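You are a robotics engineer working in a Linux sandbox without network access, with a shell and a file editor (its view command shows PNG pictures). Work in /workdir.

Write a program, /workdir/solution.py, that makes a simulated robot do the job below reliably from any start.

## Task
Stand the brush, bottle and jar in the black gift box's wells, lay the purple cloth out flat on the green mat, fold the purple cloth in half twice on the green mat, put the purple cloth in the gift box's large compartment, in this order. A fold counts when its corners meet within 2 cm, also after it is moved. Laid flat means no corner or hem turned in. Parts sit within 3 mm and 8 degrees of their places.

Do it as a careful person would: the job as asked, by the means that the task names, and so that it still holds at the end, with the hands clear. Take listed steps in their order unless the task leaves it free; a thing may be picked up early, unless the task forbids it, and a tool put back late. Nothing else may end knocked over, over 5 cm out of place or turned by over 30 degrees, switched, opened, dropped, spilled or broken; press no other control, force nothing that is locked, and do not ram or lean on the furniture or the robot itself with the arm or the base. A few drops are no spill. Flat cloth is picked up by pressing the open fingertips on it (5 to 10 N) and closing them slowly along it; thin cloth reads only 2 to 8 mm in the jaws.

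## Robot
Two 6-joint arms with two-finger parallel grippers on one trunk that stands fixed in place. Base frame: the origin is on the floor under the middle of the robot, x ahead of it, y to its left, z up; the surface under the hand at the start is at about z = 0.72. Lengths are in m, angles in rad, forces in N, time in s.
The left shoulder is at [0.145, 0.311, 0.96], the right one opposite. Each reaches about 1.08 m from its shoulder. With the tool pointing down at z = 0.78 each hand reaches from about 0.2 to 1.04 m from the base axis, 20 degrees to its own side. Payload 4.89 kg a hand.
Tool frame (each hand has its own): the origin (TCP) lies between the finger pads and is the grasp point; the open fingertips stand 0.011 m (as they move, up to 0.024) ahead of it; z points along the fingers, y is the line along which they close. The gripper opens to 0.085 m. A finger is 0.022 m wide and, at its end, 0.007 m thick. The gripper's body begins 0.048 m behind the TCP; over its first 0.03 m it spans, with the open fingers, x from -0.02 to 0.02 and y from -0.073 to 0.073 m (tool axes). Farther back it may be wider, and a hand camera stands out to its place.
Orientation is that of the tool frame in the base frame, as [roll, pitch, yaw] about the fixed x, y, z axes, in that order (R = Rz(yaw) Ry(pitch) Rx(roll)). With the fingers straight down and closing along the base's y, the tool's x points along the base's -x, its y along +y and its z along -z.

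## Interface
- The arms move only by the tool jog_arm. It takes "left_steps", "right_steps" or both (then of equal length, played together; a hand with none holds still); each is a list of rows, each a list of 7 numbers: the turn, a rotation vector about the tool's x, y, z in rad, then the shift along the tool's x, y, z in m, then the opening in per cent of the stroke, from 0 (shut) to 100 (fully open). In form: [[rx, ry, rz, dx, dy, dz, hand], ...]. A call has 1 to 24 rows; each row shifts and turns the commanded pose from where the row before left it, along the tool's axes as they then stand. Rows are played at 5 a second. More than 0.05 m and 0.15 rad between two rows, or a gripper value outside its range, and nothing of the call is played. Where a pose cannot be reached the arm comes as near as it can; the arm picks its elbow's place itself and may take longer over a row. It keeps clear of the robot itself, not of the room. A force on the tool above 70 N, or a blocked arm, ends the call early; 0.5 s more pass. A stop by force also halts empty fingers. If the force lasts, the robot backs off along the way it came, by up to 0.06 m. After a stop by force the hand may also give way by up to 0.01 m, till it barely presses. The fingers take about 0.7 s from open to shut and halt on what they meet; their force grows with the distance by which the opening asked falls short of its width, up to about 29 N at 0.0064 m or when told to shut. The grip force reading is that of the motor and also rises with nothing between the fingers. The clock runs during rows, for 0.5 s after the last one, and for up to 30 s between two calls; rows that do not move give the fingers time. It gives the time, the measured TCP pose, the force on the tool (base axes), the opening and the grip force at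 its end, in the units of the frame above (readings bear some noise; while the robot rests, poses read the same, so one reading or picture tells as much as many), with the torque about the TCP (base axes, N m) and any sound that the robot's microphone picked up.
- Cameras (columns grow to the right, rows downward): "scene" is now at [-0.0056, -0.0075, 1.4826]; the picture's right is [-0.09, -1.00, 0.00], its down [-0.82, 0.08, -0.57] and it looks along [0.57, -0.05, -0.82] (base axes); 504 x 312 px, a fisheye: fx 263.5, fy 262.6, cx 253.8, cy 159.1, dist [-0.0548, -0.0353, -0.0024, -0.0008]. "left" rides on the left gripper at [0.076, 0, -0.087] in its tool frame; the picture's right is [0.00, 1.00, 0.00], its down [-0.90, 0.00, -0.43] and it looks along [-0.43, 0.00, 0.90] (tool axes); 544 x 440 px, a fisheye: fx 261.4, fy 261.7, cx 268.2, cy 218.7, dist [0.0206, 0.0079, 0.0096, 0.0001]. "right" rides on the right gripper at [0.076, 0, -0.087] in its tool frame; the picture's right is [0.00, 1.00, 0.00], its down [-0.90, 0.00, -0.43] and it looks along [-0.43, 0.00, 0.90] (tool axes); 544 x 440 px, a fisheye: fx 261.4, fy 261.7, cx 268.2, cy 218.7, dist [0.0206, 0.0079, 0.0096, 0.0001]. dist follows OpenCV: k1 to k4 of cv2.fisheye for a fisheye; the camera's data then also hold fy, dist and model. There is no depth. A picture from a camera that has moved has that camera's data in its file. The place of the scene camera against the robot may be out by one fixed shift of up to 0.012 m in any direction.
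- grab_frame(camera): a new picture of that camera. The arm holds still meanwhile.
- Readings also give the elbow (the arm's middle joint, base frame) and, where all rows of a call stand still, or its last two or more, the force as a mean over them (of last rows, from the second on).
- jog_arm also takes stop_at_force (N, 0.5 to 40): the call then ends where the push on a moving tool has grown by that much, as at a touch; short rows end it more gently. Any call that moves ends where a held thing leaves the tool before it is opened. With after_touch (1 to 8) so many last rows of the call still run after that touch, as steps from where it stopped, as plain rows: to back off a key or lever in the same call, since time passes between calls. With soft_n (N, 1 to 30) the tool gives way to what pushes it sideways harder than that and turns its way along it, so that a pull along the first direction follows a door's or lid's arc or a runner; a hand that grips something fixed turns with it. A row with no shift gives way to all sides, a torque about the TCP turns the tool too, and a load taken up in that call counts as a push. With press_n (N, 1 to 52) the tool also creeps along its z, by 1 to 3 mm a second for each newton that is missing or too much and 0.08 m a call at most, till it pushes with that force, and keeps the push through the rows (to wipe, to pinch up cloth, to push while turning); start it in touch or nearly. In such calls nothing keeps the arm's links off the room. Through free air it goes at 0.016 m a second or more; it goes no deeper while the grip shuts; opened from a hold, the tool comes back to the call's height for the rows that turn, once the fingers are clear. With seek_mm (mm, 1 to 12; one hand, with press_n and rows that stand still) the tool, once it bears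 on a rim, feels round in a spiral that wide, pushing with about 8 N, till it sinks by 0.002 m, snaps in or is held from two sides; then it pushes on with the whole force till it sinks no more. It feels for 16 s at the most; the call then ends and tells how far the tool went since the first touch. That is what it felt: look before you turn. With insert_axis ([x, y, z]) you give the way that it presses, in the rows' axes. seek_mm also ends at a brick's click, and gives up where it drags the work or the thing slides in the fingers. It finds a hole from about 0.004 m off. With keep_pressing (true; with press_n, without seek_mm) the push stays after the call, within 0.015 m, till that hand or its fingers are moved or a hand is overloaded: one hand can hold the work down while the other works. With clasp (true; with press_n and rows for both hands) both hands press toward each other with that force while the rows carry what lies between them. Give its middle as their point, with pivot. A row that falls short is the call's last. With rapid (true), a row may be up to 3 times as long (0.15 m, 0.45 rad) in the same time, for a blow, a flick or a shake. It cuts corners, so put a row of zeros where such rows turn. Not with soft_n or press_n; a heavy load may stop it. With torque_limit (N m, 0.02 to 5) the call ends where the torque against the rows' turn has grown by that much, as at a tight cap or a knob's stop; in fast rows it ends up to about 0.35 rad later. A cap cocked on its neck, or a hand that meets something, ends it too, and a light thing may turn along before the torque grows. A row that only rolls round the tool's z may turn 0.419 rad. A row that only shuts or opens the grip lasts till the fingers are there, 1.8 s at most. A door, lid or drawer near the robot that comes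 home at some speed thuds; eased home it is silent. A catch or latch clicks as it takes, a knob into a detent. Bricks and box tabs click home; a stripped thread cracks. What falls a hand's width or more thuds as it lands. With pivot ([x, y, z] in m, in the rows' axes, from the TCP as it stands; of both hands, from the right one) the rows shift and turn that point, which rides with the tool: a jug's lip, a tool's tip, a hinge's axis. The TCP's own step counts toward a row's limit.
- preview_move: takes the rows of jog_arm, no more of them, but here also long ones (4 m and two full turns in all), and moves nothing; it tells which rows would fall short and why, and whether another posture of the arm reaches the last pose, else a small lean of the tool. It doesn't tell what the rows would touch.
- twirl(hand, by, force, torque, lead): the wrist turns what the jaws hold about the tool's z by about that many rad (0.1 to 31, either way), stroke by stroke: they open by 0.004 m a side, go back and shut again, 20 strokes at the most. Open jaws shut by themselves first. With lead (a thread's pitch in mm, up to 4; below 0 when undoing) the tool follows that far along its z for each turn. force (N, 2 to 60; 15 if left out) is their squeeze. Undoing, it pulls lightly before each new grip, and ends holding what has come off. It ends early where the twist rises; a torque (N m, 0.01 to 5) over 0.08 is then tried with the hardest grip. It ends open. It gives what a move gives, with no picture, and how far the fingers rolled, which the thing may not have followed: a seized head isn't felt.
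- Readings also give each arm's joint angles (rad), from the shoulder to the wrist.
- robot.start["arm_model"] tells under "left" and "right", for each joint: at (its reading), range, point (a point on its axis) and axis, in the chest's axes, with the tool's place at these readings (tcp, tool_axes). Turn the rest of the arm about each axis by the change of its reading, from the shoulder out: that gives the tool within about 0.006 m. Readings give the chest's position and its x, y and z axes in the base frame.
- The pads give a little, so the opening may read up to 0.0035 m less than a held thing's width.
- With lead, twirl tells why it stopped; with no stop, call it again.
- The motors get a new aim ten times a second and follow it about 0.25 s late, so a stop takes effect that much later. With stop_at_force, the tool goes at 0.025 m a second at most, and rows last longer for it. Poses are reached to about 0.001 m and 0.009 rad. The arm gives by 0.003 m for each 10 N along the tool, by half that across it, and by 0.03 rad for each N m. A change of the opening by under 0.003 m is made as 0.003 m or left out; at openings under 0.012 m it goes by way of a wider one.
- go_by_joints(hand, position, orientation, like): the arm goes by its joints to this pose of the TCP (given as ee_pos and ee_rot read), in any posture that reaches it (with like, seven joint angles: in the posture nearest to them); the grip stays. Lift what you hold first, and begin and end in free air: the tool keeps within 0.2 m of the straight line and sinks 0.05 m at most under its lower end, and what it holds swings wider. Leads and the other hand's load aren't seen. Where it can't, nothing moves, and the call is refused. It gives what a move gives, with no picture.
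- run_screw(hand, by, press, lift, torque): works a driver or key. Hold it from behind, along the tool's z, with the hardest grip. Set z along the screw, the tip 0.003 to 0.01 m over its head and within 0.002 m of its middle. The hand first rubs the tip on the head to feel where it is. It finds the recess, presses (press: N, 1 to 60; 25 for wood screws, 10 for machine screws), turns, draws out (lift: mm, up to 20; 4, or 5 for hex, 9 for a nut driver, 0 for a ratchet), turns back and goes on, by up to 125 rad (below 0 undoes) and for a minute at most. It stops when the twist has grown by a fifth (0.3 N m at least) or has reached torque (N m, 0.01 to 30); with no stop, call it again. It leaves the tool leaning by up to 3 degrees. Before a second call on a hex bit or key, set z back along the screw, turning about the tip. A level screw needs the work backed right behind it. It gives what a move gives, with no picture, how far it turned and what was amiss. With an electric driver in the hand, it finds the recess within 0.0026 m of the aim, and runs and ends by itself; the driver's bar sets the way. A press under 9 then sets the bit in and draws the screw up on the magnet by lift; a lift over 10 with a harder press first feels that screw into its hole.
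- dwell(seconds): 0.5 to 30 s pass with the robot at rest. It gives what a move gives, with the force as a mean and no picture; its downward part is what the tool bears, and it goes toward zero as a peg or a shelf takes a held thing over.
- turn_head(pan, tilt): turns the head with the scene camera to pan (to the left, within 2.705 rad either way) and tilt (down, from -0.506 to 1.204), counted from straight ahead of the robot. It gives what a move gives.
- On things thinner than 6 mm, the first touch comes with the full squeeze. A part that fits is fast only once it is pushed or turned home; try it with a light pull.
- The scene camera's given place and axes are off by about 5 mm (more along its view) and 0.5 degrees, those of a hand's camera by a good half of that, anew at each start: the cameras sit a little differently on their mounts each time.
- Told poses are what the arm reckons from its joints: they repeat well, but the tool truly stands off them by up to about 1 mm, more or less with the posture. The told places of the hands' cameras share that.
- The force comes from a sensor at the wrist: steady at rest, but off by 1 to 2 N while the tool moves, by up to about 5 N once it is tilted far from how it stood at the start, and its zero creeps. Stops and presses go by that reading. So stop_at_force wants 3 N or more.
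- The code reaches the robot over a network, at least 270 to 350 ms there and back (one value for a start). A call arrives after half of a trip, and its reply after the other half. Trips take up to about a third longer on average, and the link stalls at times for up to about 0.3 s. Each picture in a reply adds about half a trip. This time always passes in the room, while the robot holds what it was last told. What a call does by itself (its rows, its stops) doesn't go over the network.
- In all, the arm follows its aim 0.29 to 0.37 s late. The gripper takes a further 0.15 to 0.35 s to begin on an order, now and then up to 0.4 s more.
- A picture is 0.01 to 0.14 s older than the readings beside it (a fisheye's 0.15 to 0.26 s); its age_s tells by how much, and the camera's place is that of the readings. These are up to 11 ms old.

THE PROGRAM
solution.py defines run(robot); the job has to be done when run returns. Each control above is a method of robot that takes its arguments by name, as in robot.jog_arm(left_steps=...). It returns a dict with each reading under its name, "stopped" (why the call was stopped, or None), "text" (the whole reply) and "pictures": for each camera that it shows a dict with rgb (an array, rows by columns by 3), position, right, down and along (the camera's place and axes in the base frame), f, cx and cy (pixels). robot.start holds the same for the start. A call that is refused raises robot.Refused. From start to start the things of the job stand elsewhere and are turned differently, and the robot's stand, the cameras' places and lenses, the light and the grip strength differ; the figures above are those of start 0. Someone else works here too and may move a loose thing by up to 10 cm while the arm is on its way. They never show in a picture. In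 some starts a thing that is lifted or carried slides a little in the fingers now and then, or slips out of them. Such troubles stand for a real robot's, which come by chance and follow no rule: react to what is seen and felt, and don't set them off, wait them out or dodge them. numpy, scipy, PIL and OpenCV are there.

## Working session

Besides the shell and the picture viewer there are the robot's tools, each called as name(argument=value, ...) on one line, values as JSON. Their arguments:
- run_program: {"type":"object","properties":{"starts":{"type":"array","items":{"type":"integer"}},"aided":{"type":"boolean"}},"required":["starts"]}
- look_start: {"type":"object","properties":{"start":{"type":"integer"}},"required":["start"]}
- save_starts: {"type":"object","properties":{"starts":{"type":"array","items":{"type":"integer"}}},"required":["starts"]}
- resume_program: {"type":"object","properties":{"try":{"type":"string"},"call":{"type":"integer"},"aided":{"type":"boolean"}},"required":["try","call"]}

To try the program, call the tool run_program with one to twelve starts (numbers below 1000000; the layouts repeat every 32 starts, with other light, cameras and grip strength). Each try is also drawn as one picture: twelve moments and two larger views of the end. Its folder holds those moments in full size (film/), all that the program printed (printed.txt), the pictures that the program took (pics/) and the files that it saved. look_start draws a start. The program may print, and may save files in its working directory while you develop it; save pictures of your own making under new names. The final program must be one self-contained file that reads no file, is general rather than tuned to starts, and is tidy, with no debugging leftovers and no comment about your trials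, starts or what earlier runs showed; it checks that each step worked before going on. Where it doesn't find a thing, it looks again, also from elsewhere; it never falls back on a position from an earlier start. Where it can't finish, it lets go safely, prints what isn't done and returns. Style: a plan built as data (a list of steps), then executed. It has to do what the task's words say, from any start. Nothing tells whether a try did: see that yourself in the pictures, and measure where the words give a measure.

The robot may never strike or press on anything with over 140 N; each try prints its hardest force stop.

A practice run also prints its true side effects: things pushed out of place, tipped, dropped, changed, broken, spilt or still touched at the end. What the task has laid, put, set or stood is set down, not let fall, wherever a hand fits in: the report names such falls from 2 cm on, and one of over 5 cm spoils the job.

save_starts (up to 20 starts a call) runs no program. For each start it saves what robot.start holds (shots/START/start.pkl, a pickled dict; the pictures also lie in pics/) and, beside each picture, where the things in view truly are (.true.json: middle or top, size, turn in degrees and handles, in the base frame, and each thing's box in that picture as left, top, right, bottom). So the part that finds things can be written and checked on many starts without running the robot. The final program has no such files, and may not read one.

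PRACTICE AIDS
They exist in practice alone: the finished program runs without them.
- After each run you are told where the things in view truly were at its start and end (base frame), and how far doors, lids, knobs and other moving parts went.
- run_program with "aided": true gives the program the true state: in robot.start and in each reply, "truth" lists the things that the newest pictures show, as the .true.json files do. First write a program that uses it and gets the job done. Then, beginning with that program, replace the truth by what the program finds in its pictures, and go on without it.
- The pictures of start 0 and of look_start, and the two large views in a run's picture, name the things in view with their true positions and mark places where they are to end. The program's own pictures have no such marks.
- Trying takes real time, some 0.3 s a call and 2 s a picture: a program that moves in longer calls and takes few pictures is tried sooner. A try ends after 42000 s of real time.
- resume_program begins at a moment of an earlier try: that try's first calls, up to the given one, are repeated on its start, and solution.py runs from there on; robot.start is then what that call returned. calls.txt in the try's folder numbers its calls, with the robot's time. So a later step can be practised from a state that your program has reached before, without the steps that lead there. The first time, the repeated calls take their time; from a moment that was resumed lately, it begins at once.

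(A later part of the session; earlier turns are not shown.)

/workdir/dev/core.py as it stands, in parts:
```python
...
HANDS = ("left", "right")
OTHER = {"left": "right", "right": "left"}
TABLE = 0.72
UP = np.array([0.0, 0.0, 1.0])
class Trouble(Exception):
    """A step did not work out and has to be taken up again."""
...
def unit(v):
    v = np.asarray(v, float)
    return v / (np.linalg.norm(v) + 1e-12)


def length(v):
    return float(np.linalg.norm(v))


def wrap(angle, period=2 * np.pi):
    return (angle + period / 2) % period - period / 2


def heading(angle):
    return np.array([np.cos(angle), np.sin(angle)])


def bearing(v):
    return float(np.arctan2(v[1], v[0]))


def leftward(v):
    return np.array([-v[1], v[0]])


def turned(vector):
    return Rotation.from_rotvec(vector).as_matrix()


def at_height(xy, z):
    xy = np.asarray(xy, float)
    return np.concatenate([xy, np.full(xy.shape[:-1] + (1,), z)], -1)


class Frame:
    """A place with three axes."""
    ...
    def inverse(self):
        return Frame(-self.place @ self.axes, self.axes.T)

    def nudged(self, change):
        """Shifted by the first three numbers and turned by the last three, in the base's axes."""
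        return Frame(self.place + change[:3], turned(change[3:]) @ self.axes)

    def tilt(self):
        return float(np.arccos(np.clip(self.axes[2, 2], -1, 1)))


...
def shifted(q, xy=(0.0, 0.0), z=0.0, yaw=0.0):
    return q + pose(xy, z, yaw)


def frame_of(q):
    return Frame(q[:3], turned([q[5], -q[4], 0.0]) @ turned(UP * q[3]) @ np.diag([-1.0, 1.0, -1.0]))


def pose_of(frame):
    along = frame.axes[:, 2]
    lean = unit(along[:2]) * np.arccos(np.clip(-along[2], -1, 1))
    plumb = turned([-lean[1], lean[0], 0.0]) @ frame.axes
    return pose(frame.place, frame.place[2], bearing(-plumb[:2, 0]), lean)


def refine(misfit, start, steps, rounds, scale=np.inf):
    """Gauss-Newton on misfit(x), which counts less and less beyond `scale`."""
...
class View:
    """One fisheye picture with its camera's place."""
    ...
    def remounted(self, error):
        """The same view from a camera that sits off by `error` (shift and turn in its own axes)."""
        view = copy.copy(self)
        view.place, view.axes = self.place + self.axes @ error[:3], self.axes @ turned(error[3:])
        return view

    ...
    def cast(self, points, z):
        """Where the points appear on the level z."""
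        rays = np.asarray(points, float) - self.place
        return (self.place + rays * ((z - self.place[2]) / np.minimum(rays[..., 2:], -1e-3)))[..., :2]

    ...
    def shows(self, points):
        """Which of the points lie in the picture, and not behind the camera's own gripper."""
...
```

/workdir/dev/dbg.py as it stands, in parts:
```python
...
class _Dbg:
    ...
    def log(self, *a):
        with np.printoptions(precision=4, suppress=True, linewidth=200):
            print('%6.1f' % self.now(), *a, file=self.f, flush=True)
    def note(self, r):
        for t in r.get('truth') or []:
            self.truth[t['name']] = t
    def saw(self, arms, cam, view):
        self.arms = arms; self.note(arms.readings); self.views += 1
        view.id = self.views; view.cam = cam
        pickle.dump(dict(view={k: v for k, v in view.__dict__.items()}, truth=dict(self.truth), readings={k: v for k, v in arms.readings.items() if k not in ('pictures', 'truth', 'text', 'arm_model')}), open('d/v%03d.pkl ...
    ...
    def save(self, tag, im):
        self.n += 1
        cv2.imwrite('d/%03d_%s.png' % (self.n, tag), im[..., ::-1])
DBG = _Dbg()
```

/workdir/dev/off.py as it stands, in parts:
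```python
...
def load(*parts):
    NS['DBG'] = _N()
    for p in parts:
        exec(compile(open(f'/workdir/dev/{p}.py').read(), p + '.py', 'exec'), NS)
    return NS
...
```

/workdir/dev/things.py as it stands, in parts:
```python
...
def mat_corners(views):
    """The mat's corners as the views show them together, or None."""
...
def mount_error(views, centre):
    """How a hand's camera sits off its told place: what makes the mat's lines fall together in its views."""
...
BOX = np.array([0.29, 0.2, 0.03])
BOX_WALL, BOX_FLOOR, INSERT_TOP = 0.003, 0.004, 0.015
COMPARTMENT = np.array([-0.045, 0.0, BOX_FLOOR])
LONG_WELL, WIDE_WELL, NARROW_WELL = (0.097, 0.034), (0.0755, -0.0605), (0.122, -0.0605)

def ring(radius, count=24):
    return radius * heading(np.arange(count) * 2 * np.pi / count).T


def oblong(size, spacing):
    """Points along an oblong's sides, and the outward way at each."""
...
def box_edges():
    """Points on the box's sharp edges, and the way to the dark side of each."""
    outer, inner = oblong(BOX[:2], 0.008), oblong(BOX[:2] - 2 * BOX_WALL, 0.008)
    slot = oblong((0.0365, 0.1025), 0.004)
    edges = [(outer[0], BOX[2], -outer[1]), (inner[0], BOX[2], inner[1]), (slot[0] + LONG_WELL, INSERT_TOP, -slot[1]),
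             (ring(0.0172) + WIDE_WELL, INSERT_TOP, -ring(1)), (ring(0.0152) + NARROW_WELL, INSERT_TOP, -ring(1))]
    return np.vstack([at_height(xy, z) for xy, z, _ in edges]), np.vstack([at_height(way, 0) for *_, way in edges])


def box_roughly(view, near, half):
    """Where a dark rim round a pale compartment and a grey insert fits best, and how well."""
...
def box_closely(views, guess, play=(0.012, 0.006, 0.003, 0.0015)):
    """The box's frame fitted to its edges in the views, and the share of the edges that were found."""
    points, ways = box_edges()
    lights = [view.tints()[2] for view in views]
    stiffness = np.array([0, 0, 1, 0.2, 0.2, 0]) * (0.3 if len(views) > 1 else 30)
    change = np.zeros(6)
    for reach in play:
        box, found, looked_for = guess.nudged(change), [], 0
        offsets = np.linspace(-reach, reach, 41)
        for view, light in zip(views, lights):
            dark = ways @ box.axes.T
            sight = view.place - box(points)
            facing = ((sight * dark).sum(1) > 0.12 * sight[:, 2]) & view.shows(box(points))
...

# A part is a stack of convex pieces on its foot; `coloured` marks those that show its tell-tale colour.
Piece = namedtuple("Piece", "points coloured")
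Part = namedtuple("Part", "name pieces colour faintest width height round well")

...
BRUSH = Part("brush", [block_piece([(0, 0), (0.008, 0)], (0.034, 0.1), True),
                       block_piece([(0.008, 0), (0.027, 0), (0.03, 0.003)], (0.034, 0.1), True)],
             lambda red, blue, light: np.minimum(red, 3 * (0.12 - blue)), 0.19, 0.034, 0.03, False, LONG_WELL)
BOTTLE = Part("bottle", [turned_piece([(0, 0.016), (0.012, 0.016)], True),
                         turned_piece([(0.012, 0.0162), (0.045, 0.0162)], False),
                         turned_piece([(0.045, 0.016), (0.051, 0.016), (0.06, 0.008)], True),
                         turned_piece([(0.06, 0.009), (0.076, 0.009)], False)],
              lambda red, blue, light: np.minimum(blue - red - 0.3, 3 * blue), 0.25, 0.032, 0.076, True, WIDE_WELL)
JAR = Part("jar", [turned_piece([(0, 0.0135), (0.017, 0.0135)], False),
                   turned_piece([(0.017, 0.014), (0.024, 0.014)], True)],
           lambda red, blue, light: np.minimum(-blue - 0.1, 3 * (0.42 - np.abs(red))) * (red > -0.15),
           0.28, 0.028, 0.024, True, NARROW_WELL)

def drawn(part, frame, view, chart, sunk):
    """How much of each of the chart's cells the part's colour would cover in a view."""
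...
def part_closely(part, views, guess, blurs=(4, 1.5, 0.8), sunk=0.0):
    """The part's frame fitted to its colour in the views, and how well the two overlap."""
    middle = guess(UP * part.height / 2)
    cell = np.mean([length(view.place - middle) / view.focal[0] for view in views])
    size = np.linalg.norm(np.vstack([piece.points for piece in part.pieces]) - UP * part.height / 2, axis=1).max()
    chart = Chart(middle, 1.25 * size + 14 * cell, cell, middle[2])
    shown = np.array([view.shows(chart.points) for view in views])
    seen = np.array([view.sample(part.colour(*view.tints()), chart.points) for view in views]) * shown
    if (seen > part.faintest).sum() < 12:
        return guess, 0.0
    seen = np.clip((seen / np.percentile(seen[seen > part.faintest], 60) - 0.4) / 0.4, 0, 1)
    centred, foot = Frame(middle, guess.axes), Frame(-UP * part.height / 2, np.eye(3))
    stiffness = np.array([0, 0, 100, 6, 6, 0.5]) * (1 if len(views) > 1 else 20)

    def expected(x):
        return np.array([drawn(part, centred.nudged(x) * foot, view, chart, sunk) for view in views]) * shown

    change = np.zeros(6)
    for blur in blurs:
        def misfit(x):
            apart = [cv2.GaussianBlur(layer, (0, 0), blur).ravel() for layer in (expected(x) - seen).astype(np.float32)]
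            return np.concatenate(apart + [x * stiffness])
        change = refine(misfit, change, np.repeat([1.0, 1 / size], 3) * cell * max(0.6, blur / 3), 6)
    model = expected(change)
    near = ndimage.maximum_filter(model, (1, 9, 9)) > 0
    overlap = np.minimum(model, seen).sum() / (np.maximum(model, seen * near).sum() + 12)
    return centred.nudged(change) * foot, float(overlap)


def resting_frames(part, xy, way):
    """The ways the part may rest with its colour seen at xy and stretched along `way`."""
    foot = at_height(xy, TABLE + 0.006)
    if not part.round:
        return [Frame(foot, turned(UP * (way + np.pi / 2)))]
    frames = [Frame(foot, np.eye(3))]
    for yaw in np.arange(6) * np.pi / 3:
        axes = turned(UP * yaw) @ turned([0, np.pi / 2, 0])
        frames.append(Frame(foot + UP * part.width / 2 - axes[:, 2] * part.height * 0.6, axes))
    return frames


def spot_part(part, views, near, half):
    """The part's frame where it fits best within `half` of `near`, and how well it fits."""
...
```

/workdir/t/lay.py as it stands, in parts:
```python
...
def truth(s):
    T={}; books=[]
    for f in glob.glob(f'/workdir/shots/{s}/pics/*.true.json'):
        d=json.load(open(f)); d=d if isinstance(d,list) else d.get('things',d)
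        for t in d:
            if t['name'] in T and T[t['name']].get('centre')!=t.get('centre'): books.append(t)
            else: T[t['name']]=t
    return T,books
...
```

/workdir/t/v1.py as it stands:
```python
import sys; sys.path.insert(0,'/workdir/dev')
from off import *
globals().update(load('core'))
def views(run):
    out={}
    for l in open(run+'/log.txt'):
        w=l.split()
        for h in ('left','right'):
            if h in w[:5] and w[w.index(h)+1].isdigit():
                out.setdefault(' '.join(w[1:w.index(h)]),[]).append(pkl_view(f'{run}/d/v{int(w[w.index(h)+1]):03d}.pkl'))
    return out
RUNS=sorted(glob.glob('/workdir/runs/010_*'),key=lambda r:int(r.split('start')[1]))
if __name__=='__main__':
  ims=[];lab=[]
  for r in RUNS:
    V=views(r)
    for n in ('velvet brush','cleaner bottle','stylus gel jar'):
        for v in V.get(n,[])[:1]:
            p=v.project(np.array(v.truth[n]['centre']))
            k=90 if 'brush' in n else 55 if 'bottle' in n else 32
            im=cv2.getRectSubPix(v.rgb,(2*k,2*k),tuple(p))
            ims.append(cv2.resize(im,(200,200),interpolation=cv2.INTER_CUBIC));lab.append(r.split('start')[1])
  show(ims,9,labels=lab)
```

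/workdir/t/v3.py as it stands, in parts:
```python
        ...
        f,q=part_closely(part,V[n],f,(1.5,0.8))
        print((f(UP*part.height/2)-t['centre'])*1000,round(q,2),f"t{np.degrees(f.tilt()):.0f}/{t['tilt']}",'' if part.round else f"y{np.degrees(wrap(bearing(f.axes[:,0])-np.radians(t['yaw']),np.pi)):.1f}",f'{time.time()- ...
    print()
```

View /workdir/v/a.png

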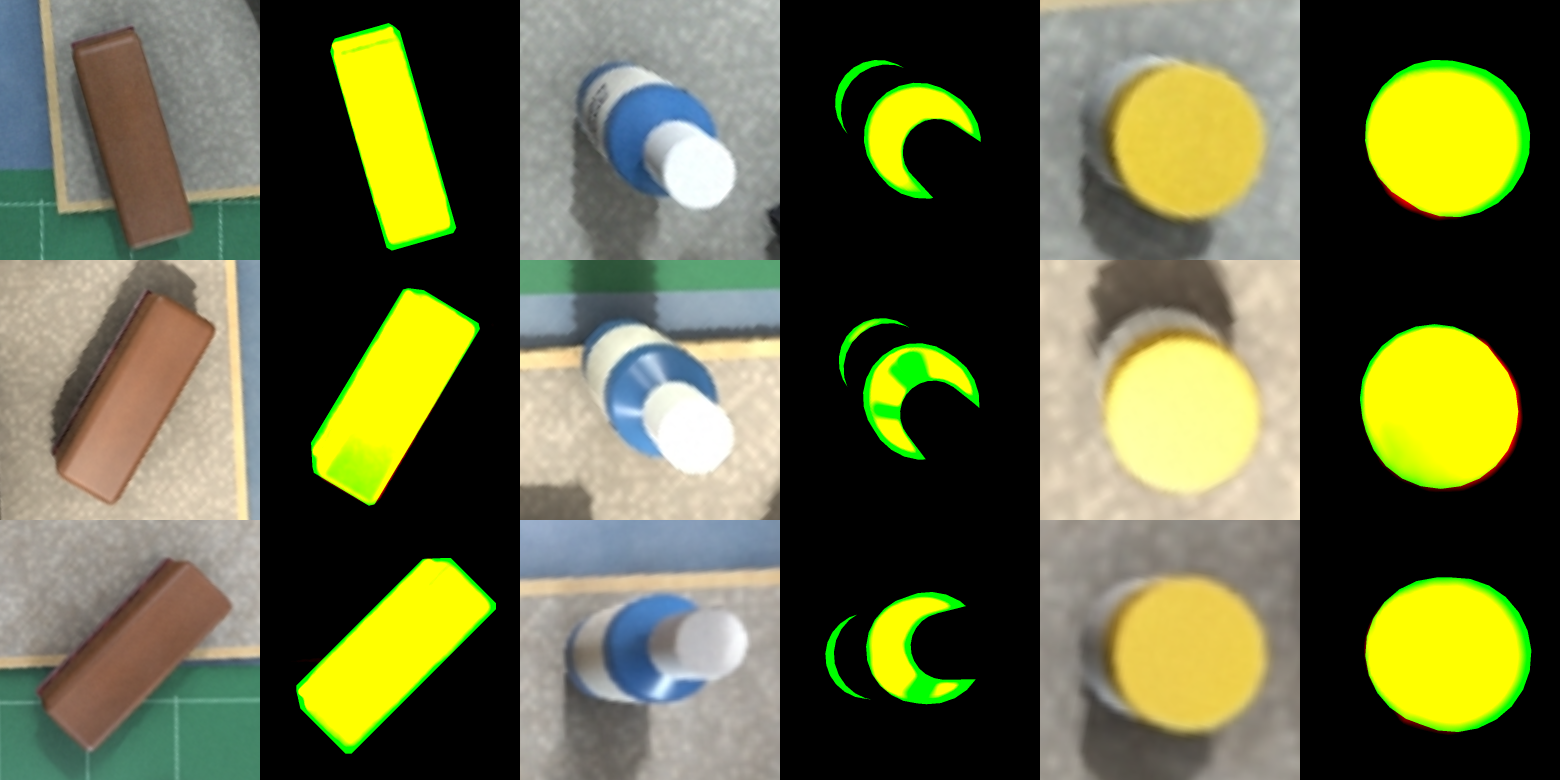

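```bash
cd /workdir; python - <<'EOF'
s=open('dev/things.py').read()
s=s.replace('''0.003, 0.004, 0.015''','''0.003, 0.004, 0.016''').replace("(0.097, 0.034), (0.0755, -0.0605), (0.122, -0.0605)","(0.095, 0.034), (0.074, -0.06), (0.1195, -0.06)")
s=s.replace("(0.0365, 0.1025)","(0.036, 0.102)").replace("ring(0.0172)","ring(0.017)").replace("ring(0.0152)","ring(0.015)")
s=s.replace("lambda red, blue, light: np.minimum(blue - red - 0.3, 3 * blue), 0.25,","lambda red, blue, light: np.minimum(blue - red - 0.1, 4 * blue), 0.43,")
a=s.index("    seen = np.clip((seen / np.percentile"); b=s.index("def resting_frames")
s=s[:a]+'''    seen = np.clip((seen / np.percentile(seen[seen > part.faintest], 60) - 0.38) / 0.3, 0, 1)
    centred, foot = Frame(middle, guess.axes), Frame(-UP * part.height / 2, np.eye(3))
    stiffness = np.array([0, 0, 100, 0, 0, 0.5, 3.0])
    stiffness[3:5] = 300 if part.round else 15

    def expected(x):
        """The colour as the cameras would show it; the last number lets its edge creep in or out."""
        layers = [cv2.GaussianBlur(drawn(part, centred.nudged(x[:6]) * foot, view, chart, sunk), (0, 0), 1.6)
                  for view in views]
        return np.clip((np.array(layers) - 0.55 + np.clip(x[6], -0.22, 0.3)) / 0.4 + 0.5, 0, 1) * shown

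    change = np.zeros(7)
    for blur in blurs:
        def misfit(x):
            apart = [cv2.GaussianBlur(layer, (0, 0), blur).ravel() for layer in (expected(x) - seen).astype(np.float32)]
            return np.concatenate(apart + [x * stiffness])
        change = refine(misfit, change, np.append(np.repeat([1.0, 1 / size], 3) * cell * max(0.5, blur / 3), 0.05), 6)
    model = expected(change)
    near = ndimage.maximum_filter(model, (1, 9, 9)) > 0
    overlap = np.minimum(model, seen).sum() / (np.maximum(model, seen * near).sum() + 12)
    DBG.creep = change[6]  # dbg
    return centred.nudged(change[:6]) * foot, float(overlap)


'''+s[b:]
open('dev/things.py','w').write(s)
s=open('t/v3.py').read()
s=s.replace("round(q,2),f\"t","round(q,2),f'c{DBG.creep:.2f}',f\"t")
open('t/v3.py','w').write(s)
EOF
python t/v3.py
```

```text
 3 box 0.72 [-1.7  0.5 -1.6 -0.9  0.5] 0.89 single [-0.1 -0.1] 0.96 | [-0.7  0.9  0.1] 0.93 c0.00 t1/0 y-0.4 1s | [ 0.3  0.4 -1.5] 0.81 c-0.08 t90/90  2s | [-0.4 -0.2 -0.5] 0.92 c-0.12 t0/0  0s | 
 9 box 0.75 [ 0.4  0.0 -1.7 -0.4  0.5] 0.9 single [ 0.4 -0.0] 0.91 | [ 0.5  0.5 -2.8] 0.96 c-0.17 t2/0 y-0.3 1s | [-0.1  0.2 -0.5] 0.82 c-0.19 t0/0  1s | [-0.5  0.8 -0.8] 0.91 c-0.15 t0/0  0s | 
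10 box 0.78 [-0.7  1.2 -1.7 -0.3  0.3] 0.86 single [ 0.1 -0.1] 0.81 | [-0.4  0.9  0.0] 0.93 c-0.00 t2/0 y-0.1 1s | [ 0.5  1.2 -0.8] 0.79 c-0.06 t91/90  2s | [-0.6  0.5 -0.7] 0.96 c-0.06 t0/0  0s | 
11 box 0.76 [ 1.2 -0.1 -0.8  0.3  0.2] 0.9 single [-0.1  0.3] 0.83 | [ 1.4 -0.5  0.0] 0.97 c-0.17 t2/0 y0.3 1s | [ 0.4  0.3 -0.4] 0.82 c-0.25 t0/0  2s | [ 0.8 -0.4 -0.6] 0.92 c-0.12 t0/0  0s | 
16 box 0.72 [-1.3 -0.2 -2.1 -0.1  0.7] 0.93 single [ 0.1  0.0] 1.0 | [ 0.5  0.5 -0.6] 0.96 c-0.87 t1/0 y-0.5 1s | [-0.0  0.4 -0.1] 0.84 c-0.19 t0/0  1s | [-1.8 -0.6 -0.6] 0.94 c-0.18 t0/0  0s | 
18 box 0.73 [ 1.7 -0.8 -1.4 -0.8  0.3] 0.99 single [ 0.0  0.2] 0.97 | [ 1.3  0.2 -1.4] 0.96 c-0.20 t8/7 y-0.2 1s | [ 0.9 -0.7 -0.9] 0.78 c-0.26 t0/0  2s | [ 0.4  0.2  0.0] 0.92 c-0.04 t0/0  0s | 
19 box 0.73 [-0.2  0.0 -2.2 -0.2  0.6] 0.95 single [ 0.1 -0.1] 1.0 | [-0.7  1.7 -2.1] 0.95 c-0.87 t2/0 y-0.9 1s | [ 0.1 -0.2 -0.3] 0.79 c-0.20 t0/0  2s | [-0.2  0.1 -1.0] 0.94 c-0.21 t0/0  0s | 
22 box 0.7 [-1.5  0.4 -1.5 -1.5  0.5] 0.96 single [ 0.4  0.1] 0.97 | [ 0.2  0.8  0.3] 0.97 c-0.16 t2/0 y-0.7 1s | [ 0.4  0.0 -0.3] 0.78 c-0.20 t0/0  1s | [ 0.6 -0.0 -0.9] 0.81 c-0.10 t0/0  0s | 
24 box 0.74 [-0.6 -0.5 -0.4  0.1  0.2] 0.92 single [ 0.1  0.1] 0.94 | [ 0.6 -0.4  0.1] 0.96 c-0.35 t1/0 y-0.2 1s | [-1.6  0.2 -0.6] 0.84 c-0.17 t0/0  1s | [-0.4 -0.7 -1.3] 0.82 c-0.10 t0/0  0s | 
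25 box 0.67 [-1.3 -0.8 -2.2 -0.1  1.0] 0.92 single [-0.0 -0.3] 1.0 | [-0.0 -0.4 -0.7] 0.93 c0.00 t2/0 y-0.1 1s | [-0.4 -0.1 -0.8] 0.78 c-0.20 t0/0  1s | [-0.5  0.3 -0.2] 0.96 c-0.07 t0/0  0s | 
28 box 0.72 [-0.3 -0.9 -1.5 -0.2  0.5] 0.95 single [-0.0 -0.0] 0.94 | [-0.0 -0.2 -0.0] 0.96 c-0.26 t3/0 y0.2 1s | [-0.5 -0.4 -0.7] 0.67 c-0.00 t0/0  2s | [-0.7 -0.6  0.3] 0.96 c0.02 t0/0  0s | 
31 box 0.73 [ 1.7  0.3 -0.7 -1.5  0.2] 0.87 single [ 0.3  0.2] 0.8 | [ 1.0  0.9 -2.2] 0.96 c-0.19 t8/8 y-1.0 1s | [ 0.2  0.5 -1.1] 0.68 c0.00 t0/0  2s | [ 0.0  0.8 -0.7] 0.91 c-0.06 t0/0  0s | 
```

```bash
cd /workdir; python - <<'EOF'
s=open('dev/things.py').read()
s=s.replace("np.clip(x[6], -0.22, 0.3)","x[6]")
s=s.replace("oblong(BOX[:2], 0.008), oblong","oblong(BOX[:2] - 0.002, 0.008), oblong")
s=s.replace("np.array([0, 0, 1, 0.2, 0.2, 0]) * (0.3 if","np.array([0, 0, 1, 0.6, 0.6, 0]) * (0.3 if")
s=s.replace('"name pieces colour faintest width height round well"','"name pieces colour faintest width height round well hold lowest"')
s=s.replace("""             lambda red, blue, light: np.minimum(red, 3 * (0.12 - blue)), 0.19, 0.034, 0.03, False, LONG_WELL)""",
"""             lambda red, blue, light: np.minimum(red, 3 * (0.12 - blue)), 0.19,
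             width=0.034, height=0.03, round=False, well=LONG_WELL, hold=0.022, lowest=0.0145)""")
s=s.replace("""0.43, 0.032, 0.076, True, WIDE_WELL)""","""0.43,
              width=0.032, height=0.076, round=True, well=WIDE_WELL, hold=0.042, lowest=0.03)""")
s=s.replace("""(red > -0.15),
           0.28, 0.028, 0.024, True, NARROW_WELL)""","""(red > -0.15), 0.28,
           width=0.028, height=0.024, round=True, well=NARROW_WELL, hold=0.02, lowest=0.014)
PARTS = (BRUSH, BOTTLE, JAR)""")
s=s.replace("# A part is a stack of convex pieces on its foot; `coloured` marks those that show its tell-tale colour.",
"# A part is a stack of convex pieces on its foot; `coloured` marks those that show its tell-tale colour.\n# It is gripped at the height `hold`, with the fingers ending no lower than `lowest`.")
open('dev/things.py','w').write(s)
EOF
cat > dev/arms.py <<'EOF'

# ---------------------------------------------------------------- the arms

STROKE = 0.085


def fingertip(opening):
    """How far the fingertips stand ahead of the TCP."""
    return 0.024 - 0.013 * (max(opening - 0.01, 0) / 0.075) ** 2


def gripper_blocks(opening):
    """The gripper with its camera as blocks (low and high corner) in the tool's frame, for y >= 0."""
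    tip, gap = fingertip(opening), opening / 2
    return np.array([[(-0.011, gap, tip - 0.038), (0.011, gap + 0.0075, tip)],
                     [(-0.014, gap, tip - 0.045), (0.014, gap + 0.016, tip - 0.026)],
                     [(-0.02, gap, -0.048), (0.02, gap + 0.031, tip - 0.045)],
                     [(-0.02, 0, -0.078), (0.02, max(gap + 0.031, 0.06), -0.048)],
                     [(-0.042, 0, -0.3), (0.042, 0.046, -0.078)],
                     [(0.04, 0, -0.13), (0.1, 0.025, -0.078)]])


def clearance(q, opening, points):
    """How far a gripper at q keeps from the points, and (but for its fingertips) from the table."""
    blocks, tool = gripper_blocks(opening), frame_of(q)
    middles, halves = blocks.mean(1), (blocks[:, 1] - blocks[:, 0]) / 2
    upward = tool.axes[2] * (1, np.sign(-tool.axes[2, 1]), 1)
    above = (q[2] + middles @ upward - halves @ np.abs(upward))[1:].min() - TABLE
    local = tool.inverse()(points)
    local[:, 1] = np.abs(local[:, 1])
    outside = np.abs(local[:, None] - middles) - halves
    apart = np.linalg.norm(np.maximum(outside, 0), axis=2) + np.minimum(outside.max(2), 0)
    return min(above - 0.01, apart.min(initial=1.0))


class Slip(Trouble):
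    """What a hand held has left it."""


class Arms:
    """Both arms, moved through poses in the base frame."""

    UPPER_ARM, FOREARM = 0.425, 0.3922
    REACH = 0.800            # shoulder to first wrist joint, a little short of a straight elbow
    WRIST_SIDE, WRIST_OUT, WRIST_BACK = 0.1333, 0.0997, 0.242
    ROLL = 2.9

    def __init__(self, robot):
        self.robot = robot
        self.readings = dict(robot.start)
        self.grip = {hand: STROKE for hand in HANDS}
        self.mount = {camera: np.zeros(6) for camera in HANDS + ("scene",)}
        chest = np.array(robot.start["chest position"])
        self.shoulder = {hand: chest + robot.start["arm_model"][hand]["point"][0] for hand in HANDS}

    def call(self, control, **arguments):
        try:
            reply = getattr(self.robot, control)(**arguments)
        except self.robot.Refused as refusal:
            raise Trouble(f"{control} was refused: {refusal}") from None
        self.readings.update(reply)
        DBG.note(reply)  # dbg
        return reply

    def look(self, camera):
        picture = self.call("grab_frame", camera=camera)["pictures"][camera]
        view = View(picture, self.opening(camera) if camera in HANDS else None).remounted(self.mount[camera])
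        DBG.saw(self, camera, view)  # dbg
        return view

    def place(self, hand):
        return np.array(self.readings[hand + "_ee_pos"], float)

    def frame(self, hand):
        return Frame(self.place(hand), Rotation.from_euler("xyz", self.readings[hand + "_ee_rot"]).as_matrix())

    def opening(self, hand):
        return self.readings[hand + "_opening"]

    def squeeze(self, hand):
        return self.readings[hand + "_grasp_force"]

    def pose(self, hand):
        q = pose_of(self.frame(hand))
        roll = self.readings[hand + "_joint angles"][6] * (1 if hand == "left" else -1)
        about = self.posture(hand, q)[0] + roll
        q[3] = about + wrap(q[3] - about)
        return q

    def posture(self, hand, q):
        """The way the arm points with the hand at q, and how far out and up its forearm ends."""
        along = frame_of(q).axes[:, 2]
        wrist = q[:3] - self.WRIST_BACK * along - self.shoulder[hand]
        side = self.WRIST_SIDE * (1 if hand == "left" else -1)
        azimuth = bearing(wrist) + np.arcsin(np.clip(side / length(wrist[:2]), -1, 1))
        joint = wrist - self.WRIST_OUT * unit(np.cross(along, at_height(leftward(heading(azimuth)), 0)))
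        return azimuth, np.array([joint[:2] @ heading(azimuth), joint[2]])

    def stretch(self, hand, q):
        """By how much q is too far for the arm."""
        return length(self.posture(hand, q)[1]) - self.REACH

    def forearm(self, hand, q):
        """Points along the forearm and the wrist with the hand at q."""
        azimuth, end = self.posture(hand, q)
        span = length(end)
        rise = np.arccos(np.clip((self.UPPER_ARM ** 2 + span ** 2 - self.FOREARM ** 2) / (2 * self.UPPER_ARM * span), -1, 1))
        in_plane = np.linspace(self.UPPER_ARM * heading(bearing(end) + rise), end, 5)
        points = self.shoulder[hand] + in_plane @ np.array([at_height(heading(azimuth), 0), UP])
        return np.vstack([points, frame_of(q)(-UP * self.WRIST_BACK)])

    def azimuth(self, hand, xy):
        return self.posture(hand, pose(xy, TABLE))[0]

    def unwound(self, hand, q, period=2 * np.pi):
        """Of the poses that do the same as q, the one that turns the wrist least."""
        ahead = self.posture(hand, q)[0]
        return shifted(q, yaw=ahead + wrap(q[3] - ahead, period) - q[3])

    def twist(self, hand, q):
        return abs(q[3] - self.posture(hand, q)[0])

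    def leaned(self, hand, q, way=None, most=1.2):
        """q, leaning further (outward, or along `way`) just enough to be reached; None if that fails."""
        way = unit(q[:2] - self.shoulder[hand][:2]) if way is None else way

        def excess(lean):
            return self.stretch(hand, q + pose((0, 0), 0, 0, way * lean))
        if excess(0.0) <= 0:
            return q
        if excess(most) > 0:
            return None
        return q + pose((0, 0), 0, 0, way * optimize.brentq(excess, 0.0, most, xtol=1e-3))

    def within_reach(self, hand, q):
        """The nearest pose to q that the arm reaches: leaning outward, and drawn in if that is too little."""
        inward = unit(self.shoulder[hand][:2] - q[:2])
        most = max(1.2 - length(q[4:]), 0.01)
        for step in range(150):
            reached = self.leaned(hand, shifted(q, inward * 0.004 * step), most=most)
            if reached is not None:
                ahead = self.posture(hand, reached)[0]
                return shifted(reached, yaw=np.clip(q[3], ahead - self.ROLL, ahead + self.ROLL) - q[3])
        return q

    def play(self, paths, **options):
        """Play one (pose, opening) a row for each hand named; returns why it stopped, or None."""
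        rows = {hand: [] for hand in paths}
        for hand, path in paths.items():
            before = self.frame(hand)
            for q, opening in path:
                step = before.inverse() * frame_of(q)
                rows[hand].append([*Rotation.from_matrix(step.axes).as_rotvec(), *step.place, 100 * opening / STROKE])
                before = frame_of(q)
        count = len(next(iter(rows.values())))
        for first in range(0, count, 24):
            reply = self.call("jog_arm", **{hand + "_steps": rows[hand][first:first + 24] for hand in rows}, **options)
            for hand in rows:
                self.grip[hand] = paths[hand][min(first + 24, count) - 1][1]
            if reply.get("stopped"):
                "as much as was asked" in reply["stopped"] or DBG.log("stopped", reply["stopped"][:130])  # dbg
                return reply["stopped"]
        return None

    def move(self, routes, grips=None, step=0.045, rest=0, **options):
        """Take each hand named through its list of poses, in step with the other; returns why it stopped."""
        grips = {**self.grip, **(grips or {})}
        paths = {hand: [self.pose(hand)] for hand in routes}
        for leg in range(max(len(route) for route in routes.values())):
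            ends = {hand: (paths[hand][-1], route[min(leg, len(route) - 1)]) for hand, route in routes.items()}
            count = 1
            while True:
                legs = {hand: [self.within_reach(hand, a + (b - a) * i / count) for i in range(1, count + 1)]
                        for hand, (a, b) in ends.items()}
                jumps = np.concatenate([np.diff([ends[hand][0]] + legs[hand], axis=0) for hand in legs])
                over = max(np.linalg.norm(jumps[:, :3], axis=1).max() / step,
                           np.linalg.norm(jumps[:, 3:], axis=1).max() / 0.135)
                if over <= 1 or count > 200:
                    break
                count = max(count + 1, int(count * over))
            for hand in routes:
                paths[hand] += legs[hand]
        paths = {hand: path[1:] + [path[-1]] * rest for hand, path in paths.items()}
        stopped = self.play({hand: [(q, grips[hand]) for q in path] for hand, path in paths.items()}, **options)
        if stopped and "left the tool" in stopped:
            raise Slip("it slipped from the fingers")
        shortfall = max(length(self.place(hand) - paths[hand][-1][:3]) for hand in paths)
        if shortfall > 0.006 and not stopped: DBG.log("SHORT", {h: (np.round(self.pose(h), 3), np.round(paths[h][-1], 3)) for h in paths}, self.readings["text"][:200])  # dbg
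        if shortfall > 0.02 and "stop_at_force" not in options:
            raise Trouble("an arm was held up on its way")
        return stopped

    def go(self, hand, *route, grip=None, **options):
        return self.move({hand: route}, None if grip is None else {hand: grip}, **options)

    def set_grips(self, grips, rows=2):
        return self.play({hand: [(self.pose(hand), grip)] * rows for hand, grip in grips.items()})

    def raised(self, hand, z):
        """The hand's pose, lifted to z if it is lower."""
        return shifted(self.pose(hand), z=max(0.0, z - self.place(hand)[2]))
EOF
cat > dev/room.py <<'EOF'

# ---------------------------------------------------------------- the workplace

class Workplace:
    """What is known of the table, and the ways of looking at it."""

    HIGH = TABLE + 0.38      # over everything on and beside the table
    LOW = TABLE + 0.14       # over everything on the box's board
    TABLE_END = 0.745        # from the mat's middle, past the box; tall furniture stands beyond

    def __init__(self, robot):
        self.arms = Arms(robot)
        self.mat = self.box = None
        self.parts = {}

    def parking(self, hand):
        return pose((0.5, self.arms.shoulder[hand][1]), self.HIGH + 0.08)

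    def park(self, *hands):
        arms = self.arms
        routes = {hand: [arms.raised(hand, self.HIGH), self.parking(hand)] for hand in hands
                  if length(arms.pose(hand) - self.parking(hand)) > 0.03}
        if routes:
            arms.move(routes)

    def bring(self, hand, q, grip=None):
        """Take one hand to q over everything in its way, with the other hand parked."""
        arms = self.arms
        self.park(OTHER[hand])
        now = arms.pose(hand)
        high = length(now[:2] - q[:2]) > 0.33 or now[2] > self.HIGH
        z = max(q[2], self.HIGH if high else self.LOW)
        arms.go(hand, arms.raised(hand, z), shifted(q, z=z - q[2]), q, grip=grip, rest=2)

    def crowding(self, hand, q):
        """How deep the arm would come into the room beside the table with the hand at q."""
        points = self.arms.forearm(hand, q)
        beyond = (points[:, :2] - self.mat) @ self.to_box - self.TABLE_END + 0.08
        return max(0.0, np.minimum(beyond, self.HIGH - points[:, 2]).max())

    def handiest(self, xy):
        """The hand that works at xy with the least strain."""
        def strain(hand):
            q = pose(xy, TABLE + 0.05)
            return self.arms.stretch(hand, q) + 1.5 * self.crowding(hand, self.arms.within_reach(hand, q))
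        return min(HANDS, key=strain)

    def views_of(self, hand, xy, z, turns):
        """Pictures with the hand above xy and its wrist turned several ways."""
        arms = self.arms
        ahead = arms.azimuth(hand, xy)
        turns = sorted(turns, reverse=bool(arms.pose(hand)[3] > ahead))
        views = []
        for turn in turns:
            self.bring(hand, pose(xy, z, ahead + turn), grip=arms.grip[hand] if arms.squeeze(hand) > 3 else STROKE)
            views.append(arms.look(hand))
        return views

    def head_views(self, pans=(0.45, -0.45, 0.0), tilt=0.92):
        self.park(*HANDS)
        views = []
        for pan in pans:
            self.arms.call("turn_head", pan=pan, tilt=tilt)
            views.append(self.arms.look("scene"))
        return views

    def survey(self, attempt):
        """Find the mat and the box with the head's camera."""
        views = self.head_views(np.array([0.45, -0.45, 0.0]) * (1 + 0.5 * attempt), 0.92 + 0.15 * (-1) ** attempt * attempt)
        corners = mat_corners(views)
        if corners is None:
            raise Trouble("the green mat is not in sight")
        self.mat = corners.mean(0)
        score, self.box = max((box_roughly(view, self.mat, 0.6) for view in views), key=lambda found: found[0])
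        if score < 0.5:
            raise Trouble("the gift box is not in sight")
        ways = [unit(side) for side in corners - np.roll(corners, 1, 0)]
        self.to_box = max(ways, key=lambda way: way @ (self.box.place[:2] - self.mat))
        self.out = max(leftward(self.to_box), -leftward(self.to_box), key=lambda way: way[0])
        self.left = leftward(self.out)
        DBG.log("mat", self.mat, "out", self.out, "box", score, self.box.place)  # dbg

    def calibrate(self, attempt):
        """Measure how each hand's camera sits on its mount, from views of the mat's lines."""
        arms = self.arms
        for hand in HANDS:
            offset = self.mat - arms.shoulder[hand][:2]
            centre = self.mat - unit(offset) * np.clip(length(offset) - 0.65, -0.06, 0.12)
            arms.mount[hand], views = np.zeros(6), []
            for turn, aside, height in ((-2.0, 0.07, 0.28), (0.0, -0.07, 0.28), (2.0, 0.07, 0.28), (2.2, -0.05, 0.14),
                                        (0.7, 0.06, 0.14), (-0.7, -0.06, 0.14), (-2.2, 0.0, 0.14)):
                xy = centre + aside * leftward(unit(offset))
                views += self.views_of(hand, xy, TABLE + height + 0.01 * attempt, [turn])
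            error = mount_error(views, centre)
            DBG.log("mount", hand, error * 1000)  # dbg
            if length(error[:3]) > 0.016 or length(error[3:]) > 0.035:
                raise Trouble(f"the {hand} camera's views of the mat do not agree")
            arms.mount[hand] = error

    def find_box(self, hand):
        """Measure where the box stands now, looking wider for it if it has gone from its place."""
        for attempt in range(3):
            wells = self.box((0.09, 0.0, 0.0))[:2]
            views = self.views_of(hand, wells, self.LOW + 0.01, (-1.57, 0.0, 1.57))
            box, share = box_closely(views, self.box)
            DBG.box(box, share)  # dbg
            if share > 0.45:
                moved, self.box = length(box.place - self.box.place), box
                if moved < 0.03:
                    return
            elif attempt == 0:
                view, = self.views_of(hand, self.box.place[:2], self.HIGH, [0.0])
                self.box = box_roughly(view, self.box.place, 0.15)[1]
            else:
                self.box = max((box_roughly(view, self.mat, 0.6) for view in self.head_views()), key=lambda f: f[0])[1]
        raise Trouble("the gift box could not be measured")

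    def find_part(self, part):
        """Find roughly where a part is, with ever wider looks."""
        known = self.parts.get(part.name)
        centre = self.box.place[:2] if known is None else known.place[:2]
        away = unit(centre - self.arms.shoulder[self.handiest(centre)][:2])
        for xy in (centre, centre + 0.15 * away, (centre + self.mat) / 2, centre - 0.15 * away):
            views = self.views_of(self.handiest(xy), xy, self.HIGH - 0.03, (-2.0, 0.0, 2.0))
            for each in PARTS:
                if each is part or each.name not in self.parts:
                    frame, overlap = spot_part(each, views, xy, 0.42)
                    DBG.part("spot", each, frame, overlap)  # dbg
                    if overlap > 0.45:
                        self.parts[each.name] = frame
                    elif each is part:
                        self.parts.pop(part.name, None)
            if part.name in self.parts:
                return
        raise Trouble(f"the {part.name} is not in sight")

    def measure_part(self, part, hand):
        """Measure a part from close by; False if it is not near where it was last seen."""
        for _ in range(3):
            xy = self.parts[part.name](UP * part.height / 2)[:2]
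            views = self.views_of(hand, xy, self.LOW, (-1.57, 0.0, 1.57))
            frame, overlap = spot_part(part, views, xy, 0.14)
            if overlap > 0.45:
                frame, overlap = part_closely(part, views, frame, (1.5, 0.8))
            DBG.part("measure", part, frame, overlap)  # dbg
            if overlap <= 0.45:
                return False
            self.parts[part.name] = frame
            if length(frame(UP * part.height / 2)[:2] - xy) < 0.025 and overlap > 0.58:
                return True
        return False

    def obstacles(self, but=None):
        """Points on the box and on the parts."""
        rim = oblong(BOX[:2] - BOX_WALL, 0.004)[0]
        clouds = [self.box(at_height(rim, z)) for z in (BOX[2], BOX[2] - 0.012)]
        for part in PARTS:
            if part is not but and part.name in self.parts:
                points = np.vstack([piece.points for piece in part.pieces])
                if not part.round:
                    points = at_height(oblong((part.width, 0.1), 0.005)[0], part.height)
                clouds.append(self.parts[part.name](points))
        return np.vstack(clouds)
EOF
cat > dev/parts.py <<'EOF'

# ---------------------------------------------------------------- standing the parts in their wells

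# `held` is the hand's frame in the part's own; `pick` and `put` are the hand's poses at either end.
Carry = namedtuple("Carry", "cost hand held pick put opening")


class Fitter:
    """Stands the parts in the box's wells."""

    def __init__(self, room):
        self.room, self.arms = room, room.arms

    def seat(self, part):
        return self.room.box * Frame(at_height(part.well, BOX_FLOOR), np.eye(3))

    def strain(self, hand, q, opening, obstacles):
        """How awkward it is to come down to q; infinite where that cannot be done."""
        arms = self.arms
        if arms.stretch(hand, q) > -0.002 or arms.twist(hand, q) > arms.ROLL - 0.15:
            return np.inf
        free = min(clearance(shifted(q, z=z), opening, obstacles) for z in (0.0, 0.015, 0.035))
        if free < -0.001:
            return np.inf
        return 60 * max(0.008 - free, 0) + 0.04 * arms.twist(hand, q) + 12 * self.room.crowding(hand, q)

    def grasps(self, part, frame, pitch):
        """The ways to grip the part with the fingers pitched so, each as (cost, hand's pose, its frame in the part's)."""
        lying = frame.tilt() > 0.8
        aim = frame(UP * (min(0.028, part.height / 2) if lying else part.hold))
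        if lying:
            depth, yaws = 0.005, bearing(frame.axes[:, 2]) + np.array([0, np.pi])
        else:
            depth = (part.hold - part.lowest - 0.011 * np.sin(abs(pitch))) / np.cos(pitch)
            yaws = np.arange(24) * np.pi / 12 if part.round else bearing(frame.axes[:, 1]) + np.array([0, np.pi])
        for yaw in yaws:
            slope = 0.0 if part.round else np.arcsin(-frame.axes[:2, 2] @ heading(yaw))
            for roll in (0.0,) if part.round else (0.0, -0.12, 0.12, -0.24, 0.24):
                square = frame_of(pose(aim, aim[2], yaw, heading(yaw) * (pitch + slope)))
                back = Frame(UP * (depth - fingertip(part.width)), np.eye(3))
                rolled = Frame(aim, turned(at_height(heading(yaw), 0) * roll) @ square.axes)
                upright = frame if part.round else Frame(frame.place, turned(UP * yaw) @ turned([0, -slope, 0]) @ turned(UP * np.pi / 2))
                yield 3 * abs(roll), pose_of(rolled * back), upright.inverse() * square * back

    def best_carry(self, part, goals, pitches):
        """The least awkward way to take the part to one of the goals (frames), or None."""
        frame, obstacles, best = self.room.parts[part.name], self.room.obstacles(part), None
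        for hand in HANDS:
            for pitch in pitches:
                picks = []
                for cost, q, held in self.grasps(part, frame, pitch):
                    q = self.arms.unwound(hand, q)
                    picks += [(cost + extra + self.strain(hand, q, part.width + play, obstacles), q, held, part.width + play)
                              for extra, play in ((0.0, 0.02), (0.15, 0.008))]
                picks = sorted((each for each in picks if np.isfinite(each[0])), key=lambda each: each[0])
                for cost, pick, held, opening in picks[:1 if frame.tilt() < 0.8 else 4]:
                    for goal in goals:
                        put = self.arms.unwound(hand, pose_of(goal * held))
                        total = cost + 1.5 * abs(pitch) + self.strain(hand, put, part.width + 0.008, obstacles)
                        if total < (np.inf if best is None else best.cost):
                            best = Carry(total, hand, held, pick, put, opening)
        return best

    def free_spot(self):
        """A place on the mat, clear of the things, that both hands come near."""
        room = self.room
        spots = [room.mat + a * room.out + b * room.left for a in np.linspace(-0.15, 0.15, 7) for b in np.linspace(-0.15, 0.15, 7)]
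        obstacles = room.obstacles()[:, :2]
        return min(spots, key=lambda xy: max(length(xy - self.arms.shoulder[hand][:2]) for hand in HANDS)
                   + 5 * max(0.0, 0.13 - np.linalg.norm(obstacles - xy, axis=1).min()))

    def plan(self, part):
        """The next carry, and whether it ends in the well; else it ends on the mat, upright where it can."""
        frame, spot = self.room.parts[part.name], self.free_spot()
        spins = [Frame((0, 0, 0), turned(UP * yaw)) for yaw in np.arange(24) * np.pi / 12]
        standing = [Frame(at_height(spot, TABLE), spin.axes) for spin in spins]
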